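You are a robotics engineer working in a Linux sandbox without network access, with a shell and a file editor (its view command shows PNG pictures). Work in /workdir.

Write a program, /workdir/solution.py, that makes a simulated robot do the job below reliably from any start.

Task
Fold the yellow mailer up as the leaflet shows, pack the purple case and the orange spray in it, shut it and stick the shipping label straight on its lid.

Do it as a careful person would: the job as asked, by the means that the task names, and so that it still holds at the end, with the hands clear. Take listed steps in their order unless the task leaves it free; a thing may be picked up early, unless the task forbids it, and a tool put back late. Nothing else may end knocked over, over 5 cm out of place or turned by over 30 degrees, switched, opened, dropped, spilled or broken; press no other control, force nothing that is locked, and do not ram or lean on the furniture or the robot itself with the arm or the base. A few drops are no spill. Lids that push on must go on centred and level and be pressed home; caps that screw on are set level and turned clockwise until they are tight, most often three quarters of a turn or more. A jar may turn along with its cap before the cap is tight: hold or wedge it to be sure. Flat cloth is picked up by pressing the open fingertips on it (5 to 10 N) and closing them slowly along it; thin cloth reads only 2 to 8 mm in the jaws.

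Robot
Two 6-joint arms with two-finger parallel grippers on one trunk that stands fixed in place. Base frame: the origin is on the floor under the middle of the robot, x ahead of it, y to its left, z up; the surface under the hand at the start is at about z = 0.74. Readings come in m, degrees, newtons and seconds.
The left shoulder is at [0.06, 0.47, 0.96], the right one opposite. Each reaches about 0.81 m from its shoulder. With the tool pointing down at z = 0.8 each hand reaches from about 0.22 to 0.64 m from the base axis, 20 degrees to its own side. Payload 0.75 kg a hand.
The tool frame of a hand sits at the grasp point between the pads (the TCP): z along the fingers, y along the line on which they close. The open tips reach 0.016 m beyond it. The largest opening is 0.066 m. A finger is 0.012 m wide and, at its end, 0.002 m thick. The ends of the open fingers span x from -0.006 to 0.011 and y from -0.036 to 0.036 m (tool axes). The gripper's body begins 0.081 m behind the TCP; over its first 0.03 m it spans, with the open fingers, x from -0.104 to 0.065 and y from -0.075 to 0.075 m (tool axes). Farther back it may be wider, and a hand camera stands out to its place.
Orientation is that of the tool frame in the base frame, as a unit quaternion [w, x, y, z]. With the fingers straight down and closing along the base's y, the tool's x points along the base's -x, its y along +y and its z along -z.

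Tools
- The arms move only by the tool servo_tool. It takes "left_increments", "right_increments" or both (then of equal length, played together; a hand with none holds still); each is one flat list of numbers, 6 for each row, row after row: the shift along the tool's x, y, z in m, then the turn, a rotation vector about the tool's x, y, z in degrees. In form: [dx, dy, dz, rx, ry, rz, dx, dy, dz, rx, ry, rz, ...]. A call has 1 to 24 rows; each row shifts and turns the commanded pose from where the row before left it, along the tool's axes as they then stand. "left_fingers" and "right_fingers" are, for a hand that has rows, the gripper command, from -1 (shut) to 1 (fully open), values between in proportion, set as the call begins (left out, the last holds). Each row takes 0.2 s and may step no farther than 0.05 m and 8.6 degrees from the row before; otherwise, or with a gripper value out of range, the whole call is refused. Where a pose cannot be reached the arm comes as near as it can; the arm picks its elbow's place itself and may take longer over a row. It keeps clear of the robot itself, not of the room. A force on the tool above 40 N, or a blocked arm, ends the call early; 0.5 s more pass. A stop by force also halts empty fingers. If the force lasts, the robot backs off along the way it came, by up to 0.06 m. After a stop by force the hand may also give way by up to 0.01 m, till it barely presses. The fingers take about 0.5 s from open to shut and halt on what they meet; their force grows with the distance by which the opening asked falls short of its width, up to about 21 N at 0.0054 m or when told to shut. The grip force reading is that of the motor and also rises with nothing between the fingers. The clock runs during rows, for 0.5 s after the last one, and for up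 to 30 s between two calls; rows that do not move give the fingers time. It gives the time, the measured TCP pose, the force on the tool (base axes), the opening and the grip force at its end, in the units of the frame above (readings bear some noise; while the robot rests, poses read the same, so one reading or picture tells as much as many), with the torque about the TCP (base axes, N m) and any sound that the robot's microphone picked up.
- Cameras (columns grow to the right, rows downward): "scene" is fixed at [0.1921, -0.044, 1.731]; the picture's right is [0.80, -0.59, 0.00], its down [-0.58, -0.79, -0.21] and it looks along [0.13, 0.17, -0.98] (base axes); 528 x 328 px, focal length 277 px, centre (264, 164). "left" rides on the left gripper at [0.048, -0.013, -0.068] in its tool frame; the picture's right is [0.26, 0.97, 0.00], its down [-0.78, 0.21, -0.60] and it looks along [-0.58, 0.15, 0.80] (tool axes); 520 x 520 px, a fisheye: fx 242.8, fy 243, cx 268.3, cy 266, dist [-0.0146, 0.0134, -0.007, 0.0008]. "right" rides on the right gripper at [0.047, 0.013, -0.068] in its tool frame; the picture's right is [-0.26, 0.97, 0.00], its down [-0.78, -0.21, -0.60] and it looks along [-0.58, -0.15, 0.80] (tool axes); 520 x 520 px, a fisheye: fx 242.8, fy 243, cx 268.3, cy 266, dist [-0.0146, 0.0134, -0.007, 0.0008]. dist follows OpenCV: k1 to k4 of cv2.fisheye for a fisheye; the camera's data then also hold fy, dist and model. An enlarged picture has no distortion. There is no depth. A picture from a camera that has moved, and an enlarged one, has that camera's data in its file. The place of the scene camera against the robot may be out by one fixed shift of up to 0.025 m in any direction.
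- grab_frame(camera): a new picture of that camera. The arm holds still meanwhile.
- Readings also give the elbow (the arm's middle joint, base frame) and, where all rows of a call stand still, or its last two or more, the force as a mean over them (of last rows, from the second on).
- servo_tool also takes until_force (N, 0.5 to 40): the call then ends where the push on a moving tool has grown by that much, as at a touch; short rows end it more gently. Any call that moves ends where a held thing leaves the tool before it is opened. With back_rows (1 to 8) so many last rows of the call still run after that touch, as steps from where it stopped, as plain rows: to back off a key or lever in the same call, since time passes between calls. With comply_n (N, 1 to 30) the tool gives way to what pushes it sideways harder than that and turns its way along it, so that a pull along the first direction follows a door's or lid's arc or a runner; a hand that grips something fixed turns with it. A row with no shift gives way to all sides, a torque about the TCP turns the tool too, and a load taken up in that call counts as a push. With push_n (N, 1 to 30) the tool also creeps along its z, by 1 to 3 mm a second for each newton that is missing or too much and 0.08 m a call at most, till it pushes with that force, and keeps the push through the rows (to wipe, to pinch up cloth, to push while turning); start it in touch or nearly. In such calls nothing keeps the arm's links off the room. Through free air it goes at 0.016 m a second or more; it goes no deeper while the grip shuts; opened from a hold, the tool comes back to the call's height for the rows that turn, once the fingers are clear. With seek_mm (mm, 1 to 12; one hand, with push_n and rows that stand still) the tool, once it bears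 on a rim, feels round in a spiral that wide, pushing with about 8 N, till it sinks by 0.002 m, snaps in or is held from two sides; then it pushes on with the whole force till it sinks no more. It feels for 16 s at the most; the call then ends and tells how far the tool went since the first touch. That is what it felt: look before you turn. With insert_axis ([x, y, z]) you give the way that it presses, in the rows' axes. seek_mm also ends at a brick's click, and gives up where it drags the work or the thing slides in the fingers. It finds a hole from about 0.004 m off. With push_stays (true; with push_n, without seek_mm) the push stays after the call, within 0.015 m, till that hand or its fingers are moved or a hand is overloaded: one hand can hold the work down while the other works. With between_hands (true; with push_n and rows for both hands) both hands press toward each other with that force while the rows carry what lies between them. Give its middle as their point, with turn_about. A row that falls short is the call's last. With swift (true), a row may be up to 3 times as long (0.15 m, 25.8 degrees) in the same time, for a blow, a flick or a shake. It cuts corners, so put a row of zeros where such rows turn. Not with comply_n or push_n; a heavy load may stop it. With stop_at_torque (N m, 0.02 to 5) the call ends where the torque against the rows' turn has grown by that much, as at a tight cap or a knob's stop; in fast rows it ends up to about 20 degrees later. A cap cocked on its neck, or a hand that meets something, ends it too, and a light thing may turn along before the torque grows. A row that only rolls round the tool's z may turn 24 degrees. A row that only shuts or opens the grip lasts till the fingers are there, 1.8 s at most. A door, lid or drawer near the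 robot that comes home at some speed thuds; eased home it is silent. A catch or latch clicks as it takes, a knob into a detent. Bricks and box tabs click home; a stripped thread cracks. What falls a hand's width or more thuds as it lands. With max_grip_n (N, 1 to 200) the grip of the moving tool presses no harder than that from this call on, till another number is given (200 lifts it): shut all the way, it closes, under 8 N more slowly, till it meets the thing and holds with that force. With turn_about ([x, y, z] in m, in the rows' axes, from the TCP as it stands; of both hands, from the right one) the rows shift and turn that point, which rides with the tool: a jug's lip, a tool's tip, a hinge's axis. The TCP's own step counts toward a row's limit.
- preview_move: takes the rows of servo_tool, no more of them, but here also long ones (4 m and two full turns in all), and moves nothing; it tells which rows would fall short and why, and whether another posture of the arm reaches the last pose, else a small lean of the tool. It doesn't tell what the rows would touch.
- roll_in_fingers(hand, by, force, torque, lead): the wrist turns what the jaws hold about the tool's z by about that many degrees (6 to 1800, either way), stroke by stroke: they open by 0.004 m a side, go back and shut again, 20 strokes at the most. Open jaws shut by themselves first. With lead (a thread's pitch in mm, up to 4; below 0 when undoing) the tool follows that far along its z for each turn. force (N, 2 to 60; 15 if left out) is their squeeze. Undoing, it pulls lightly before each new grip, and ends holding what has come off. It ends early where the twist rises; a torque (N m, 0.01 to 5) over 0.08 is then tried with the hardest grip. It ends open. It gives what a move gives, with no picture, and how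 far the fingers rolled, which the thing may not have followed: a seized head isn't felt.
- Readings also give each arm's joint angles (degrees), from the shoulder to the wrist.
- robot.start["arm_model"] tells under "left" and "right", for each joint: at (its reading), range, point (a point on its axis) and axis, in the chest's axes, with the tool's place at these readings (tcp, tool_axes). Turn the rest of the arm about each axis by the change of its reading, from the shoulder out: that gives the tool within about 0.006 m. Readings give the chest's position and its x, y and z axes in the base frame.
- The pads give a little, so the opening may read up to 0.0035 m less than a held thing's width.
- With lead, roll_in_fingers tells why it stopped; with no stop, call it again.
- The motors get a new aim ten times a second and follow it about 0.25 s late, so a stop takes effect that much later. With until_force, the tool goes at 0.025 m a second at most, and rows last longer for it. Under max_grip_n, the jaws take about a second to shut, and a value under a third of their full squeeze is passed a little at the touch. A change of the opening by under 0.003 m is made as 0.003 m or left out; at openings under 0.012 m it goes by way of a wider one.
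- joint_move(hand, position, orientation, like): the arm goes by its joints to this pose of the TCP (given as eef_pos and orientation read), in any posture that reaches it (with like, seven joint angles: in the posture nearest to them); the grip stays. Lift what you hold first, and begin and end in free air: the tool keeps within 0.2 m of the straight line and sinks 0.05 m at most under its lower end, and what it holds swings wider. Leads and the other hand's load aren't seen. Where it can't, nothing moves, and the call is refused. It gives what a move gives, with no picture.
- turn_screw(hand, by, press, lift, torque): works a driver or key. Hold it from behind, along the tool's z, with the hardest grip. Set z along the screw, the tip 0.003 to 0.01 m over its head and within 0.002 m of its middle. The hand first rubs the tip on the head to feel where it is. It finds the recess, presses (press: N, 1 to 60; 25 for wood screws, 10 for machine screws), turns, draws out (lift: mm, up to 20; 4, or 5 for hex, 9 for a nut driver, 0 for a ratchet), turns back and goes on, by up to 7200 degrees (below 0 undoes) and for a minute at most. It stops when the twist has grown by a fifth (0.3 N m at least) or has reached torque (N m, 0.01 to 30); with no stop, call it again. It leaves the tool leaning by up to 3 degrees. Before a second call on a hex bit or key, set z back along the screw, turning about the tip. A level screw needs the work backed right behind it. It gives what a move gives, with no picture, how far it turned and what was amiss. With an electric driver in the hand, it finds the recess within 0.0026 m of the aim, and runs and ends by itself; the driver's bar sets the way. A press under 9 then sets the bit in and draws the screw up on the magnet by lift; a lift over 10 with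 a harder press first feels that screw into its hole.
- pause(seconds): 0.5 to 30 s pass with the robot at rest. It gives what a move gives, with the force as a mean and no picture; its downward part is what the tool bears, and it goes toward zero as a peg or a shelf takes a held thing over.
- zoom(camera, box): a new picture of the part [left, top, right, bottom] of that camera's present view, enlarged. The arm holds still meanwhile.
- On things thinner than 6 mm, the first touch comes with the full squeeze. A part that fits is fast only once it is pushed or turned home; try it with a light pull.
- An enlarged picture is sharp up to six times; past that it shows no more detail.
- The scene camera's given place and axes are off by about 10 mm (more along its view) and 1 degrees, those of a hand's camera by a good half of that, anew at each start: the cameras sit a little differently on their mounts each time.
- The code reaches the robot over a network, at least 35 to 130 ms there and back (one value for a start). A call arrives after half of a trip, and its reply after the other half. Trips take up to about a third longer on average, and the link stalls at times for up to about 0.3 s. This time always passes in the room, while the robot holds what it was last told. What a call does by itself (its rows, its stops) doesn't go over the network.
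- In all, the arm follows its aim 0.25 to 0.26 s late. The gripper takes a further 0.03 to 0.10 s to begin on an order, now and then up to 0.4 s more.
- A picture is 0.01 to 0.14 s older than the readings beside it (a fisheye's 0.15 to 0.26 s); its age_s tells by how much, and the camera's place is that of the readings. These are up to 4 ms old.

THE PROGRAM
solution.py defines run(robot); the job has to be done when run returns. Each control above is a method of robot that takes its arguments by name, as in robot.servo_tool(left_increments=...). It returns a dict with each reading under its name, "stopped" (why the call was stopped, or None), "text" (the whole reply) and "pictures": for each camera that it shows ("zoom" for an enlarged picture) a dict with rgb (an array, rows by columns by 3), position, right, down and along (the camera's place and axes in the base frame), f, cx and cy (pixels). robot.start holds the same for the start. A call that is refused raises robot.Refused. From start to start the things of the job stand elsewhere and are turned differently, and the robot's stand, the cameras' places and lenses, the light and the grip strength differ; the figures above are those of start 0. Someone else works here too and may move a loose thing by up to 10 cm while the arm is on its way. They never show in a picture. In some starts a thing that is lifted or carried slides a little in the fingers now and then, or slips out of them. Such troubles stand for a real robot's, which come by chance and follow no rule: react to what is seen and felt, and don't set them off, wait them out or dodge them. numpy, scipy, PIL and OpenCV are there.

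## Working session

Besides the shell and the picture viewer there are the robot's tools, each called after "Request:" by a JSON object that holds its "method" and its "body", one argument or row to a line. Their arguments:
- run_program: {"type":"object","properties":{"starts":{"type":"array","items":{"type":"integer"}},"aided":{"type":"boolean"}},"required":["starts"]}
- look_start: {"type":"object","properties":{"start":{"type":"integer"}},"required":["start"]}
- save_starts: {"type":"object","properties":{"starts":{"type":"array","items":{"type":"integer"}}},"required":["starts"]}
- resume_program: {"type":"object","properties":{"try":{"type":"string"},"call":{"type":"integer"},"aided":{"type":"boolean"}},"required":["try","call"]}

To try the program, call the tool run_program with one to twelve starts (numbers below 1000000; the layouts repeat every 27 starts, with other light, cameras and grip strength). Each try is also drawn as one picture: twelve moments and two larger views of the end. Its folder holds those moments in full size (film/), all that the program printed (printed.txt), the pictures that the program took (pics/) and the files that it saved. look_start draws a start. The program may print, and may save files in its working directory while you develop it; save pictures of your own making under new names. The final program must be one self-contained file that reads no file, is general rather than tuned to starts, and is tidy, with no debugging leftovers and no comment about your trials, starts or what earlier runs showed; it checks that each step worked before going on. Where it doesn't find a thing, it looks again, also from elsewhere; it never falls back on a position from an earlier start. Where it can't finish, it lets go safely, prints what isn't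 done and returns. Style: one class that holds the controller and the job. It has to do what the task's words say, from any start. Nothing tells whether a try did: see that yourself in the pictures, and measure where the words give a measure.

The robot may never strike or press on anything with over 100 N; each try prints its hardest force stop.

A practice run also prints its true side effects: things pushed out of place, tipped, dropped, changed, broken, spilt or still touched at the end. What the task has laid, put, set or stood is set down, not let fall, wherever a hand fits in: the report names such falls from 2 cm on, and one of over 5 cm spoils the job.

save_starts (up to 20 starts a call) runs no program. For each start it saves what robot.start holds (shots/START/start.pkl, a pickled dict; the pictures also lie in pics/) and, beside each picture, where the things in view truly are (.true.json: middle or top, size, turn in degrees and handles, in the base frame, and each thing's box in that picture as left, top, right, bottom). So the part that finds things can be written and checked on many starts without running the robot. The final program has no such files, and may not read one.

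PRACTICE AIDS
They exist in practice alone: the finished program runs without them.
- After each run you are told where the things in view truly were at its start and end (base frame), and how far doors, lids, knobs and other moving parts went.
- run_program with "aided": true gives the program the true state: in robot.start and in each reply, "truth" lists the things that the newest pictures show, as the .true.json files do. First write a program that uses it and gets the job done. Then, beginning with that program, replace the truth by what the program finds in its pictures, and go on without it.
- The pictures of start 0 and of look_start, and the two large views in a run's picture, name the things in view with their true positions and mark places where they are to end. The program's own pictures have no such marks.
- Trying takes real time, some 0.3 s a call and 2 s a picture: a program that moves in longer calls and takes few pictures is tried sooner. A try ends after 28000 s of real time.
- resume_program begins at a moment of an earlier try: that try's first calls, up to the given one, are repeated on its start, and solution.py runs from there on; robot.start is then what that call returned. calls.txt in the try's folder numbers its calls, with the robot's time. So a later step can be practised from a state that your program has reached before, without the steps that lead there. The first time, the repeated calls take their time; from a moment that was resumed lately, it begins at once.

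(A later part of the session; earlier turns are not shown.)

```bash
cd /workdir && ls && wc -l src/*.py
```

```text
__pycache__
b.sh
cal0.pkl
cl.py
dev.py
dry.py
dry2.py
dv.sh
e.py
e_proto.py
fit_trail.py
geo.py
kin.py
lib0.py
lib1.py
lib2.py
lib3.py
lv.py
mk.sh
pics
pr.sh
pv.py
r.sh
runs
shots
sm.sh
solution.py
src
start0
tmp
tools.py
vis.py
  175 src/1_head.py
  220 src/2_arm.py
  248 src/3_see.py
  466 src/4_fold.py
  369 src/5_pack.py
 1478 total
```

```bash
cd /workdir && cat src/1_head.py src/2_arm.py
```

```text
"""Fold the yellow mailer, pack the purple case and the orange spray, shut it and label it.

Lengths are in millimetres and angles in degrees. The mailer's frame has its origin on the mat
under the middle of the mailer's floor, x toward the lid and y to the left. A pose is the point
between the fingertips together with the tool's axes.
"""
import cv2
import numpy as np
from scipy.ndimage import map_coordinates
from scipy.spatial import cKDTree
from scipy.spatial.transform import Rotation

LEFT, RIGHT, SCENE = 1, -1, 0
HANDS = (LEFT, RIGHT)
NAME = {LEFT: "left", RIGHT: "right", SCENE: "scene"}

MAT = 748.0          # height of the packing mat
FEEDER = 823.0       # height of the label on its feeder
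TIP = 17.0           # from the TCP to the fingertips
WRIST = 199.7        # from the wrist to the TCP
LOWEST = np.array([-173, -102, 28, -173, 6, -170])
HIGHEST = np.array([173, 68, 154, 173, 124, 170])
LEVEL = np.array([[0, 0, 1], [0, 1, 0], [-1, 0, 0.0]])

# A joint trails its command by: friction, friction that grows with the load, an offset, sag under
# the load and a drifting rest. First guesses for each joint, and how far they may be out.
TRAIL = np.array([[.18, 0, 0, 0, 0], [1.05, .08, -1.12, -.16, 0], [.49, .03, -.31, -.03, 0],
                  [.19, .16, 0, -.47, 0], [.26, 0, 0, -.3, 0], [.28, 0, 0, 0, 0]])
TRAIL_SPREAD = np.array([[.05, 0, .03, 0, .1], [.15, .03, .15, .04, .1], [.1, .06, .12, .1, .1],
                         [.08, .1, .08, .2, .1], [.08, .1, .08, .2, .1], [.1, 0, .08, 0, .1]])
TRAIL_NOISE = np.array([.13, .15, .18, .4, .2, .4])

# Varied poses from which each hand looks at the mat: x, y, height, heading, dip and roll.
SURVEY = {LEFT: [(290, 270, 190, -120, 30, -100), (430, 280, 140, -140, 30, -70), (420, 140, 170, 90, 70, -70),
                 (270, 210, 200, -30, 50, 30), (280, 150, 130, -10, 50, 20), (440, 130, 130, 80, 80, -30),
                 (460, 350, 200, -90, 30, 80), (450, 240, 150, -50, 30, 100)],
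          RIGHT: [(320, 10, 200, -10, 80, 0), (280, 10, 210, 10, 50, -90), (350, -20, 190, 150, 80, -60),
                  (450, -100, 170, 130, 30, 0), (330, -20, 210, 150, 40, 90), (540, -20, 140, 60, 40, -90),
                  (320, -10, 130, 70, 30, 10), (310, -130, 210, 90, 30, 80)]}


def sin(angle):
    return np.sin(np.radians(angle))


def cos(angle):
    return np.cos(np.radians(angle))


def bearing(y, x):
    return np.degrees(np.arctan2(y, x))


def wrap(angle, period=360):
    return (angle + period / 2) % period - period / 2


def rx(angle):
    c, s = cos(angle), sin(angle)
    return np.array([[1, 0, 0], [0, c, -s], [0, s, c]])


def ry(angle):
    c, s = cos(angle), sin(angle)
    return np.array([[c, 0, s], [0, 1, 0], [-s, 0, c]])


def rz(angle):
    c, s = cos(angle), sin(angle)
    return np.array([[c, -s, 0], [s, c, 0], [0, 0, 1]])


def turn(vector):
    return Rotation.from_rotvec(np.radians(vector)).as_matrix()


def turn_of(matrix):
    return np.degrees(Rotation.from_matrix(matrix).as_rotvec())


def aim(heading, dip, roll=0):
    """Tool axes with the fingers toward a heading and dipped; unrolled, the jaws are level."""
    return rz(heading) @ ry(dip) @ rx(roll) @ LEVEL


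def upright(heading, to_x=0, to_y=0):
    """Tool axes with the fingers down, leaning by some degrees toward x and y."""
    return turn([to_y, -to_x, 0]) @ aim(heading, 90)


def along(fingers, jaws):
    """Tool axes from the direction of the fingers and the line on which they close."""
    z = np.asarray(fingers, float) / np.linalg.norm(fingers)
    x = np.cross(jaws, z)
    x /= np.linalg.norm(x)
    return np.c_[x, np.cross(z, x), z]


def cut_blank():
    """Panels of the blank: parent, a point on the crease, the crease's axis and the outline."""
    def mirrored(half):
        return np.array(half + [(x, -y) for x, y in half[::-1]], float)

    front = [(-111.4, .1), (-112.8, 5.2), (-116.7, 9.2), (-122.1, 10.8), (-122.2, 85.3), (-59, 85.3)]
    tuck = [(237, 72.7), (271.9, 72.7), (280.3, 71), (287.5, 66.2), (292.2, 59.1), (293.9, 50.7)]
    ear = np.array([(62.1, 85), (119.9, 85), (118.1, 115.2), (103.8, 140), (66, 140), (62.1, 135.6)])
    wing = np.array([(124.8, 77), (125.9, 85.9), (129.8, 94.6), (136.4, 103.7), (146.7, 113.7),
                     (160.9, 124), (173, 131.1), (211.3, 131.2), (230.6, 77)])
    outer = mirrored([(88, 60.7), (152.3, 60.7)])[:, ::-1]
    top = mirrored([(151, 56.4), (158, 56.2)])[:, ::-1]
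    inner = mirrored([(158, 56.2), (219.3, 53.4), (219.3, 43.5), (222.2, 40.5), (222.2, 21.5),
                      (219.3, 18.5)])[:, ::-1]
    panels = {"floor": (None, (0, 0, 0), (0, 0, 0), mirrored([(-59, 88), (59, 88)])),
              "front": ("floor", (-59, 0, 0), (0, 1, 0), mirrored(front)),
              "back": ("floor", (59, 0, 0), (0, -1, 0), mirrored([(59, 85.3), (122.9, 85.3)])),
              "lid": ("back", (122, 0, 0), (0, -1, 0), mirrored([(122, 77.8), (237.7, 77.8)])),
              "tuck": ("lid", (237, 0, 0), (0, -1, 0), mirrored(tuck))}
    for side in HANDS:
        for name, parent, y, outline in (
                ("front ear", "front", 85, ear * [-1, 1]), ("back ear", "back", 85, ear),
                ("wing", "lid", 77, wing), ("outer", "floor", 88, outer),
                ("top", (side, "outer"), 151, top), ("inner", (side, "top"), 158, inner)):
            panels[side, name] = (parent, (0, side * y, 0), (side, 0, 0), outline * [1, side])
    return panels


def trace_edges(panels):
    """Points along both faces' edges: where, the edge's direction and the panel's number."""
    points, tangents, owners, strips = [], [], [], []
    for number, (*_, outline) in enumerate(panels.values()):
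        rims = []
        for a, b in zip(outline, np.roll(outline, -1, 0)):
            count = int(np.linalg.norm(b - a) / 3) + 1
            rim = len(points) + 2 * np.arange(count)
            for share in (np.arange(count) + .5) / count:
                points += [(*(a + (b - a) * share), face) for face in (1.5, -1.5)]
            tangents += [(*(b - a) / np.linalg.norm(b - a), 0)] * 2 * count
            owners += [number] * 2 * count
            strips.append(np.r_[rim, rim[::-1] + 1])
            rims.append(rim)
        strips += [np.concatenate(rims), np.concatenate(rims) + 1]
    return np.array(points), np.array(tangents), np.array(owners), strips


PANELS = cut_blank()
CREASES = list(PANELS)[1:]
POINTS, TANGENTS, OWNERS, STRIPS = trace_edges(PANELS)

# What is estimated from the pictures: the mailer's place (x, y, turn), the angle of each crease,
# each arm's errors (joint zeros, camera mount, base) and the scene camera's error.
PLACE = np.arange(3)
FOLD = {name: 3 + number for number, name in enumerate(CREASES)}
RIG = {LEFT: np.arange(19, 37), RIGHT: np.arange(37, 55), SCENE: np.arange(55, 61)}
ARM_SPREAD = [2] * 6 + [6] * 3 + [.7] * 3 + [4] * 3 + [.7] * 3
SPREAD = np.array([100, 100, 5] + [.2] * len(CREASES) + ARM_SPREAD * 2 + [20] * 3 + [1.2] * 3)
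COARSE, FINE = (24, 16, 16, 10, 10, 6, 4), (2.5, 1.5, 1, .8, .8)   # how far an edge may be off, pass by pass


class MailerJob:
    """The controller of both arms, what it sees, and the steps of the job."""

    def __init__(self, robot):
        self.robot = robot
        self.reading = dict(robot.start)
        self.clicks = 0
        self.overview = self.blank = self.mat_end = None
        self.belief = np.zeros(len(SPREAD))
        self.doubt = np.diag(SPREAD ** 2.0)
        self.views = []
        self.command = {side: self.joints(side) for side in HANDS}
        self.goal = dict(self.command)
        self.slack = {side: np.zeros(6) for side in HANDS}
        self.trail = {side: TRAIL.copy() for side in HANDS}
        self.trail_doubt = {side: np.array([np.diag(s ** 2) for s in TRAIL_SPREAD]) for side in HANDS}

    # ------------------------------------------------------------------ kinematics

    @staticmethod
    def links(side, q):
        """Shoulder, elbow and wrist, the six joint axes and the tool's axes at these joints."""
        shoulder = np.array([60, side * 470, 960.0])
        upper = rz(q[0]) @ ry(q[1])
        fore = upper @ ry(q[2] - 90)
        rolled = fore @ rx(q[3])
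        axes = rolled @ ry(q[4]) @ rx(q[5]) @ LEVEL
        elbow = shoulder + upper @ [60, 0, 300]
        hinges = np.array([[0, 0, 1], upper[:, 1], upper[:, 1], fore[:, 0], rolled[:, 1], axes[:, 2]])
        return shoulder, elbow, elbow + 300 * fore[:, 0], hinges, axes

    def forward(self, side, q):
        """TCP and tool axes as the robot reckons them."""
        _, _, wrist, _, axes = self.links(side, q)
        return wrist + WRIST * axes[:, 2], axes

    @staticmethod
    def inverse(side, tcp, axes):
        """Joints for a TCP as the robot reckons it, the wrist always bent the same way."""
        x, y, z = tcp - WRIST * axes[:, 2] - [60, side * 470, 960]
        upper, crook = np.hypot(60, 300), bearing(60, 300)
        span = min(np.linalg.norm([x, y, z]), upper + 299.99)
        lift = np.degrees(np.arccos((upper ** 2 + span ** 2 - 300 ** 2) / (2 * upper * span)))
        bend = np.degrees(np.arccos((span ** 2 - upper ** 2 - 300 ** 2) / (2 * upper * 300)))
        waist, shoulder, elbow = bearing(y, x), bearing(np.hypot(x, y), z) - lift - crook, bend + crook
        m = (rz(waist) @ ry(shoulder + elbow - 90)).T @ axes @ LEVEL.T
        return np.array([waist, shoulder, elbow, bearing(m[1, 0], -m[2, 0]),
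                         bearing(np.hypot(m[1, 0], m[2, 0]), m[0, 0]), bearing(m[0, 1], m[0, 2])])

    def joints(self, side):
        """The arm's present joints, taken from the finely resolved pose reading."""
        w, x, y, z = self.reading[NAME[side] + "_orientation"]
        tcp = 1000 * np.array(self.reading[NAME[side] + "_eef_pos"])
        return self.inverse(side, tcp, Rotation.from_quat([x, y, z, w]).as_matrix())

    def true_pose(self, side, q, errors=None):
        """Where the fingertips truly are at these joint readings."""
        errors = self.belief[RIG[side]] if errors is None else errors
        shoulder, _, wrist, _, axes = self.links(side, q + errors[:6])
        base = turn(errors[15:])
        return shoulder + errors[12:15] + base @ (wrist + (WRIST + TIP) * axes[:, 2] - shoulder), base @ axes

    def joints_for(self, side, tip, axes, roll=0.0):
        """Joint readings for a true pose, the last one counted on from near `roll`.

        Where the arm would have to stretch, stoop or fold too far, the hand leans about its fingertips.
        """
        errors = self.belief[RIG[side]]
        shoulder, base = np.array([60, side * 470, 960]), turn(errors[15:])
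        tip, axes = shoulder + base.T @ (tip - errors[12:15] - shoulder), base.T @ axes
        for _ in range(40):
            q = self.inverse(side, tip - TIP * axes[:, 2], axes) - errors[:6]
            if q[1] < HIGHEST[1] and LOWEST[2] < q[2] < HIGHEST[2]:
                break
            lean = np.cross(shoulder + [0, 0, 150] - tip, axes[:, 2])
            axes = turn((.5 if q[2] < HIGHEST[2] else -.5) * lean / np.linalg.norm(lean)) @ axes
        q[5] = roll + wrap(q[5] - roll)
        if (q < LOWEST)[:5].any() or (q > HIGHEST)[:5].any():
            raise RuntimeError(f"the {NAME[side]} arm cannot take that posture")
        return q

    def pose(self, side):
        return self.true_pose(side, self.joints(side))

    def aimed(self, side):
        return self.true_pose(side, self.goal[side])

    def opening(self, side):
        return 1000 * self.reading[NAME[side] + "_opening"]

    def holds_card(self, side):
        return 1 < self.opening(side) < 6

    # ------------------------------------------------------------------ soft joints

    def trail_terms(self, side, q):
        shoulder, elbow, wrist, hinges, axes = self.links(side, q)
        pivots = np.array([shoulder, shoulder, elbow, wrist, wrist, wrist])
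        load = -np.array([0, 6.5, 3.6, 0, 0, 0])
        for mass, centre, carried in ((.8, shoulder + .68 * (elbow - shoulder), 2),
                                      (.73, elbow + .62 * (wrist - elbow), 3),
                                      (.95, wrist + axes @ [-13, 0, 105], 6)):
            torque = (hinges * np.cross(centre - pivots, [0, 0, -.00981 * mass])).sum(1)
            load[:carried] += torque[:carried]
        slack = self.slack[side]
        bearing_load = np.where([0, 1, 1, 0, 0, 0], load, abs(load))
        return np.c_[slack, slack * bearing_load, np.ones(6), load, np.ones(6)]

    def lead(self, side, q):
        """How far the command must lead for the joints to come to rest at q."""
        return (self.trail_terms(side, q) * self.trail[side]).sum(1)

    def learn_trail(self, side, travelled):
        """Refine the lead from where the arm came to rest in free air."""
        q = self.joints(side)
        kept = np.exp(-travelled / 25)
        fade = np.array([1, 1, 1, 1, kept])
        for joint, terms in enumerate(self.trail_terms(side, q)):
            weights, doubt = self.trail[side][joint], self.trail_doubt[side][joint]
            weights *= fade
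            doubt *= np.outer(fade, fade)
            doubt[4, 4] += (1 - kept ** 2) * .15 ** 2 + .03 ** 2
            if abs(self.slack[side][joint]) == 1:
                gain = doubt @ terms / (terms @ doubt @ terms + TRAIL_NOISE[joint] ** 2)
                weights += gain * np.clip(self.command[side][joint] - q[joint] - terms @ weights, -.8, .8)
                doubt -= np.outer(gain, terms @ doubt)

    # ------------------------------------------------------------------ motion

    def call(self, control, **arguments):
        reply = getattr(self.robot, control)(**arguments)
        self.reading.update(reply)
        self.clicks += sum(line.count("click") for line in reply["text"].splitlines() if "heard" in line)
        return reply

    def wait(self, seconds):
        self.call("pause", seconds=seconds)

    def anchor(self):
        """Command both arms to stay where they are, so that the commanded poses are known exactly."""
        for side in HANDS:
            q, self.slack[side] = self.joints(side), np.zeros(6)
            tcp, axes = self.forward(side, q + self.lead(side, q))
            try:
                self.call("joint_move", hand=NAME[side], position=(tcp / 1000).tolist(),
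                          orientation=np.roll(Rotation.from_matrix(axes).as_quat(), 1).tolist(),
                          like=list(self.reading[NAME[side] + "_joint angles"]))
                self.command[side] = q + self.lead(side, q)
            except self.robot.Refused:
                self.command[side] = q

    def row(self, side, start, end):
        (p, a), (r, b) = self.forward(side, start), self.forward(side, end)
        return np.r_[a.T @ (r - p) / 1000, turn_of(a.T @ b)]

    def send(self, queue, openings):
        """Play joint commands as servo rows, going on where only the grip's watch ends a call."""
        fingers = {NAME[side] + "_fingers": width / 33 - 1 for side, width in openings.items()}
        restarts = 0
        while queue:
            rows, origin = {side: [] for side in queue[0]}, []
            for number, commands in enumerate(queue):
                whole = [self.row(side, self.command[side], q) for side, q in commands.items()]
                parts = 1 + int(max(max(np.linalg.norm(r[:3]) / .046, np.linalg.norm(r[3:]) / 8.2) for r in whole))
                if len(origin) + parts > 24:
                    break
                for side, q in commands.items():
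                    stations = np.linspace(self.command[side], q, parts + 1)
                    rows[side] += [self.row(side, a, b) for a, b in zip(stations, stations[1:])]
                    self.command[side] = q
                origin += [number] * parts
            increments = {NAME[side] + "_increments": np.ravel(r).tolist() for side, r in rows.items()}
            reply = self.call("servo_tool", **increments, **fingers)
            done, stop = origin[-1] + 1, reply["stopped"]
            if stop or "out of reach" in reply["text"]:
                queue = [{**self.command, **commands} for commands in queue]
                self.anchor()
                restarts += 1
                if not stop or "left the tool" not in stop or restarts > 3:
                    self.goal = {side: self.joints(side) for side in HANDS}
                    raise RuntimeError(stop or "a pose was out of reach")
                done = origin[int(stop.split("row ")[1].split()[0]) - 1]
            queue = queue[done:]

    def play(self, tracks, openings, free):
        """Run the arms along their joint tracks, each command leading by what the joint trails."""
        start, queue = dict(self.goal), []
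        for number in range(max(map(len, tracks.values()))):
            queue.append({})
            for side, track in tracks.items():
                before = np.clip(self.goal[side], LOWEST, HIGHEST)
                self.goal[side] = track[min(number, len(track) - 1)]
                q = np.clip(self.goal[side], LOWEST, HIGHEST)
                self.slack[side] = np.clip(self.slack[side] + (q - before) / .15, -1, 1)
                queue[-1][side] = q + self.lead(side, q)
        self.send(queue, {side: width for side, width in openings.items() if width is not None})
        for side in tracks if free else ():
            self.learn_trail(side, abs(self.goal[side] - start[side]).max())

    def line(self, side, poses, step, swivel=6):
        """Joint track along straight lines through the poses."""
        (tip, axes), track = self.aimed(side), [self.goal[side]]
        for end, end_axes in poses:
            swing = turn_of(axes.T @ end_axes)
            count = int(max(np.linalg.norm(end - tip) / step, np.linalg.norm(swing) / swivel) - 1e-6) + 1
            for share in np.arange(1, count + 1) / count:
                track.append(self.joints_for(side, tip + (end - tip) * share, axes @ turn(swing * share), track[-1][5]))
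            tip, axes = end, end_axes
        if abs(np.diff(track, axis=0)).max() > 45:
            raise RuntimeError(f"the {NAME[side]} wrist cannot follow that line")
        return track[1:]

    def move(self, side, *poses, opening=None, step=25, swivel=6, free=False):
        """Straight moves of one hand; `free` says that it ends without load."""
        self.play({side: self.line(side, poses, step, swivel)}, {side: opening}, free)

    def move_both(self, left, right, step=25, swivel=6, free=False):
        self.play({LEFT: self.line(LEFT, left, step, swivel), RIGHT: self.line(RIGHT, right, step, swivel)}, {}, free)

    def travel(self, side, pose, opening=None, roll=0.0):
        """A move by the joints through free air, for changes of posture."""
        start, end = np.clip(self.goal[side], LOWEST, HIGHEST), self.joints_for(side, *pose, roll)
        way = np.linspace(start, np.clip(end, LOWEST, HIGHEST), 11)
        rows = np.array([self.row(side, a, b) for a, b in zip(way, way[1:])])
        count = 1 + int(max(10 * np.linalg.norm(rows[:, :3], axis=1).max() / .03,
                            10 * np.linalg.norm(rows[:, 3:], axis=1).max() / 7.5, abs(end - start).max() / 10))
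        self.play({side: list(np.linspace(start, end, count + 1)[1:])}, {side: opening}, True)

    def grip(self, side, opening):
        self.play({side: [self.goal[side]]}, {side: opening}, False)

    def back_off(self, side, distance, rise=0):
        """Withdraw along the fingers, then upward."""
        tip, axes = self.aimed(side)
        tip = tip - distance * axes[:, 2]
        self.move(side, (tip, axes), (tip + [0, 0, rise], axes), free=True)
```

```bash
cd /workdir && cat src/3_see.py
```

```text
    # ------------------------------------------------------------------ the mailer's model

    @property
    def place(self):
        return self.belief[PLACE]

    def fold(self, crease):
        return self.belief[FOLD[crease]]

    def at(self, point, axes, pad=0.0, edge=3.5):
        """The pose that brings a spot of the fingertips to a point of the mailer's frame.

        The spot lies `pad` along the jaws' line and `edge` across it.
        """
        x, y, yaw = self.place
        axes = rz(yaw) @ axes
        return [x, y, MAT] + rz(yaw) @ np.asarray(point, float) - axes @ [edge, pad, 0], axes

    def in_mailer(self, point):
        x, y, yaw = self.place
        return (np.asarray(point) - [x, y, MAT]) @ rz(yaw)

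    @staticmethod
    def panel_frames(belief):
        """Rotation and shift that carry each panel from the flat blank to where it is."""
        frames = {"floor": (rz(belief[2]), np.array([*belief[:2], MAT + 1.5]))}
        for name in CREASES:
            parent, pivot, axis, _ = PANELS[name]
            (axes, shift), bend = frames[parent], turn(np.multiply(axis, belief[FOLD[name]]))
            frames[name] = (axes @ bend, shift + axes @ (pivot - bend @ pivot))
        return frames

    def on(self, panel, x, y, folds):
        """A point of the flat blank in the mailer's frame, were these creases so folded."""
        belief = self.belief.copy()
        belief[[FOLD[name] for name in folds]] = list(folds.values())
        axes, shift = self.panel_frames(belief)[panel]
        return self.in_mailer(axes @ [x, y, 0] + shift)

    def edge_points(self, belief):
        axes, shifts = (np.array(part)[OWNERS] for part in zip(*self.panel_frames(belief).values()))
        return np.einsum("nij,nj->ni", axes, POINTS) + shifts, np.einsum("nij,nj->ni", axes, TANGENTS)

    # ------------------------------------------------------------------ pictures

    def make_view(self, camera, picture):
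        """A picture with its colour masks and the points where yellow card meets the green mat."""
        u, _, v = np.linalg.svd(np.c_[picture["right"], picture["down"], picture["along"]])
        view = dict(picture, camera=camera, told=(1000 * np.array(picture["position"]), u @ v))
        if camera != SCENE:
            view["joints"] = self.joints(camera)
        rgb = cv2.GaussianBlur(picture["rgb"].astype(np.float32), (0, 0), .8)
        hue, saturation, value = view["hsv"] = cv2.split(cv2.cvtColor(rgb, cv2.COLOR_RGB2HSV))
        view["yellow"] = (hue > 30) & (hue < 62) & (saturation > .45) & (value > 40)
        view["green"] = (hue > 95) & (hue < 185) & (saturation > .2) & (value > 22) & (value < 190)
        warmth = rgb[..., 0] - rgb[..., 2]
        slope = np.dstack([cv2.Sobel(warmth, cv2.CV_32F, 1 - k, k) / 8 for k in (0, 1)])
        steep = np.linalg.norm(slope, axis=2)
        rows, columns = np.nonzero(steep > 6)
        spots, peak = np.c_[columns, rows].astype(float), steep[rows, columns]
        inward = slope[rows, columns] / peak[:, None]
        before, after = self.sample(steep, spots - inward, 1), self.sample(steep, spots + inward, 1)
        keep = ((peak >= before) & (peak > after) & self.sample(view["yellow"], spots + 3 * inward)
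                & self.sample(view["green"], spots - 3.5 * inward))
        offset = (before - after)[keep] / (before - 2 * peak + after)[keep] / 2
        view["spots"], view["inward"] = spots[keep] + inward[keep] * offset[:, None], inward[keep]
        return view

    @staticmethod
    def sample(image, pixels, order=0):
        return map_coordinates(image, [pixels[..., 1], pixels[..., 0]], order=order)

    def photograph(self, camera, points=None):
        """A new view; the scene camera enlarges the part around the points, or around the mailer."""
        if camera != SCENE:
            return self.make_view(camera, self.call("grab_frame", camera=NAME[camera])["pictures"][NAME[camera]])
        points = self.edge_points(self.belief)[0] if points is None else points
        pixels = self.project(self.overview, self.camera_pose(self.overview), points)
        size = self.overview["rgb"].shape[1::-1]
        low = np.clip(pixels.min(0) - 14, 0, np.subtract(size, 50))
        high = np.clip(pixels.max(0) + 14, low + 50, size)
        box = [int(edge) for edge in (*low, *high)]
        return self.make_view(SCENE, self.call("zoom", camera="scene", box=box)["pictures"]["zoom"])

    def camera_pose(self, view, belief=None):
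        """Where the camera of a view truly was."""
        errors = (self.belief if belief is None else belief)[RIG[view["camera"]]]
        position, axes = view["told"]
        if view["camera"] == SCENE:
            return position + errors[:3], turn(errors[3:]) @ axes
        tcp, told = self.forward(view["camera"], view["joints"])
        tip, tool = self.true_pose(view["camera"], view["joints"], errors)
        mount = told.T @ (position - tcp) - [0, 0, TIP] + errors[6:9]
        return tip + tool @ mount, tool @ turn(errors[9:12]) @ told.T @ axes

    @staticmethod
    def project(view, pose, points):
        x, y, z = np.moveaxis((points - pose[0]) @ pose[1], -1, 0)
        if "dist" in view:
            radius = np.hypot(x, y) + 1e-9
            angle = np.arctan2(radius, z)
            scale = angle * np.polyval([*view["dist"][::-1], 1], np.minimum(angle, 1.5) ** 2) / radius
        else:
            scale = 1 / np.maximum(z, 1)
        return np.stack([view["cx"] + view["f"] * scale * x, view["cy"] + view.get("fy", view["f"]) * scale * y], -1)

    def plan_view(self, view, centre, height, reach, slope=(0, 0)):
        """A millimetre grid around a centre, rows along x and columns along y, and its pixels."""
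        x, y = np.mgrid[-reach:reach + 1, -reach:reach + 1]
        grid = np.dstack([centre[0] + x, centre[1] + y, height + slope[0] * x + slope[1] * y])
        return grid, self.project(view, self.camera_pose(view), grid)

    # ------------------------------------------------------------------ following the mailer

    def silhouette(self, view, pose, points, tangents):
        """Which edge points bound the mailer in a view, their pixels and the inward direction."""
        pixels = self.project(view, pose, points)
        height, width = view["yellow"].shape
        mask = np.zeros((2 * height, 2 * width), np.uint8)
        corners = np.clip(16 * pixels, -3e4, 3e4).round().astype(np.int32)
        for strip in STRIPS:
            cv2.fillPoly(mask, [corners[strip]], 1, shift=3)
        normal = (self.project(view, pose, points + tangents) - pixels) @ [[0, 1], [-1, 0]]
        normal /= np.linalg.norm(normal, axis=1, keepdims=True) + 1e-9
        ahead, behind = (self.sample(mask, 2 * pixels + k * normal).astype(int) for k in (2.2, -2.2))
        framed = ((pixels > 3) & (pixels < (width - 4, height - 4))).all(1)
        chosen = np.nonzero(framed & (ahead != behind))[0]
        return chosen, pixels[chosen], (normal * (ahead - behind)[:, None])[chosen]

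    def twists(self, view, belief, frames):
        """How each estimated value moves each panel against the camera: shift and turn a unit."""
        twists = np.zeros((len(PANELS), 6, len(belief)))
        degree = np.radians(1)
        twists[:, 0, 0] = twists[:, 1, 1] = 1
        twists[:, :, 2] = degree * np.array([belief[1], -belief[0], 0, 0, 0, 1])
        for number, name in enumerate(PANELS):
            while name != "floor":
                parent, pivot, axis, _ = PANELS[name]
                axes, shift = frames[parent]
                spin = degree * axes @ axis
                twists[number, :, FOLD[name]] = np.r_[np.cross(axes @ pivot + shift, spin), spin]
                name = parent
        position, axes = self.camera_pose(view, belief)
        for index in RIG[view["camera"]]:
            moved, turned = self.camera_pose(view, belief + .01 * (np.arange(len(belief)) == index))
            spin = 100 * degree * turn_of(turned @ axes.T)
            twists[:, :, index] = -np.r_[100 * (moved - position) + np.cross(position, spin), spin]
        return twists

    def evidence(self, view, belief, tolerance):
        """Normal equations that draw the model's outline onto the outline in one view."""
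        pose = self.camera_pose(view, belief)
        points, tangents = self.edge_points(belief)
        chosen, pixels, inward = self.silhouette(view, pose, points, tangents)
        if min(len(chosen), len(view["spots"])) < 30:
            return 0, 0
        gap, match = cKDTree(np.c_[pixels, 25 * inward]).query(np.c_[view["spots"], 25 * view["inward"]])
        points, pixels, inward, owners = points[chosen[match]], pixels[match], inward[match], OWNERS[chosen[match]]
        miss = ((view["spots"] - pixels) * inward).sum(1)
        scale = view["f"] / np.linalg.norm(points - pose[0], axis=1)
        allowed = np.maximum(tolerance * scale, 1)
        weight = (gap < 3 * allowed + 3 * scale + 8) / (1 + (miss / allowed) ** 2) ** 2 / (4 * allowed ** 2 + scale ** 2)
        pull = np.stack([((self.project(view, pose, points + unit) - pixels) * inward).sum(1) for unit in np.eye(3)], 1)
        twists = self.twists(view, belief, self.panel_frames(belief))
        slopes = np.einsum("ni,nij->nj", np.c_[pull, np.cross(points, pull)], twists[owners])
        # Each picture has a small error of its own: the camera's shift and turn, and an edge bias.
        own = np.c_[.4 * pull, np.radians(.03 if view["camera"] == SCENE else .1) * np.cross(points - pose[0], pull),
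                    np.full(len(pull), .5)]
        table = np.c_[slopes, miss]
        shared = table.T @ (own * weight[:, None])
        normal = (table.T @ (table * weight[:, None])
                  - shared @ np.linalg.solve(own.T @ (own * weight[:, None]) + np.eye(7), shared.T))
        return normal[:-1, :-1], normal[:-1, -1]

    def agreement(self, belief):
        """Share of the outline, where nothing hides it, with card inside and mat outside."""
        points, tangents = self.edge_points(belief)
        right = seen = 0
        for view in self.views:
            pose = self.camera_pose(view, belief)
            chosen, pixels, inward = self.silhouette(view, pose, points, tangents)
            reach = inward * (2 + 2 * view["f"] / np.linalg.norm(points[chosen] - pose[0], axis=1))[:, None]
            (card_in, card_out), (mat_in, mat_out) = (
                [self.sample(view[colour], pixels + k * reach) for k in (1, -1)] for colour in ("yellow", "green"))
            right += (card_in & mat_out).sum()
            seen += (card_in & mat_out | mat_in | card_out).sum()
        return right / (seen + 30)

    def refine(self, start, doubt, tolerances=COARSE + FINE):
        """Fit the estimate to the views from a starting point; gives it, its doubt and its worth."""
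        belief, prior = start.copy(), np.linalg.inv(doubt)
        for tolerance in tolerances:
            normal, pull = prior, prior @ (self.belief - belief)
            for view in self.views:
                more, further = self.evidence(view, belief, tolerance)
                normal, pull = normal + more, pull + further
            belief = belief + np.linalg.solve(normal, pull)
        return belief, np.linalg.inv(normal), self.agreement(belief)

    def search(self, reach):
        """The estimate moved to the place at which the mailer covers the most yellow."""
        points = self.edge_points(self.belief)[0]
        middles = np.array([points[OWNERS == number].mean(0) for number in range(len(PANELS))])
        probes = self.in_mailer(np.r_[points[::23], (points + middles[OWNERS])[::41] / 2])
        steps = np.arange(-reach, reach + 1, 10)
        shifts = np.array([(x, y, 0) for x in steps for y in steps]) + [*self.place[:2], MAT]
        maps = [cv2.GaussianBlur(view["yellow"] - 1.0 * view["green"], (0, 0), 2) for view in self.views]
        best, found = -np.inf, self.belief.copy()
        for yaw in self.place[2] + np.arange(-32, 33, 8):
            spread = shifts[:, None] + probes @ rz(yaw).T
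            score = sum(self.sample(image, self.project(view, self.camera_pose(view), spread)).sum(1)
                        for view, image in zip(self.views, maps))
            if score.max() > best:
                best, found[PLACE] = score.max(), (*shifts[score.argmax(), :2], yaw)
        return found

    def update(self, loose, still=False):
        """Take the views into the estimate; `loose` creases may be far from where they are believed."""
        spread = np.zeros(len(SPREAD))
        if not still:
            spread[PLACE], spread[list(FOLD.values())] = (15, 15, 4), 1
            spread[[FOLD[name] for name in loose]] = 12
        doubt = self.doubt + np.diag(spread ** 2)
        fits = [self.refine(self.belief, doubt)]
        if fits[0][2] < .8:
            for name in loose:
                for change in (-30, 30):
                    start = max(fits, key=lambda fit: fit[2])[0].copy()
                    start[FOLD[name]] = self.fold(name) + change
                    fits.append(self.refine(start, doubt))
        if max(fit[2] for fit in fits) < .8:
            doubt[PLACE, PLACE] += np.square([0, 0, 0] if still else [80, 80, 20])
            fits.append(self.refine(self.search(140), doubt))
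        belief, doubt, worth = max(fits, key=lambda fit: fit[2])
        if worth > .6:
            self.belief, self.doubt = belief, doubt
        return worth > .6

    def look(self, expected=None):
        """Find the mailer anew, given what has been done to it since the last look."""
        expected = expected or {}
        self.belief[[FOLD[name] for name in expected]] = list(expected.values())
        for _ in range(2):
            self.views = [self.photograph(camera) for camera in (SCENE, *HANDS)]
            if self.update(expected):
                return
        raise RuntimeError("the mailer does not look as it should")
```

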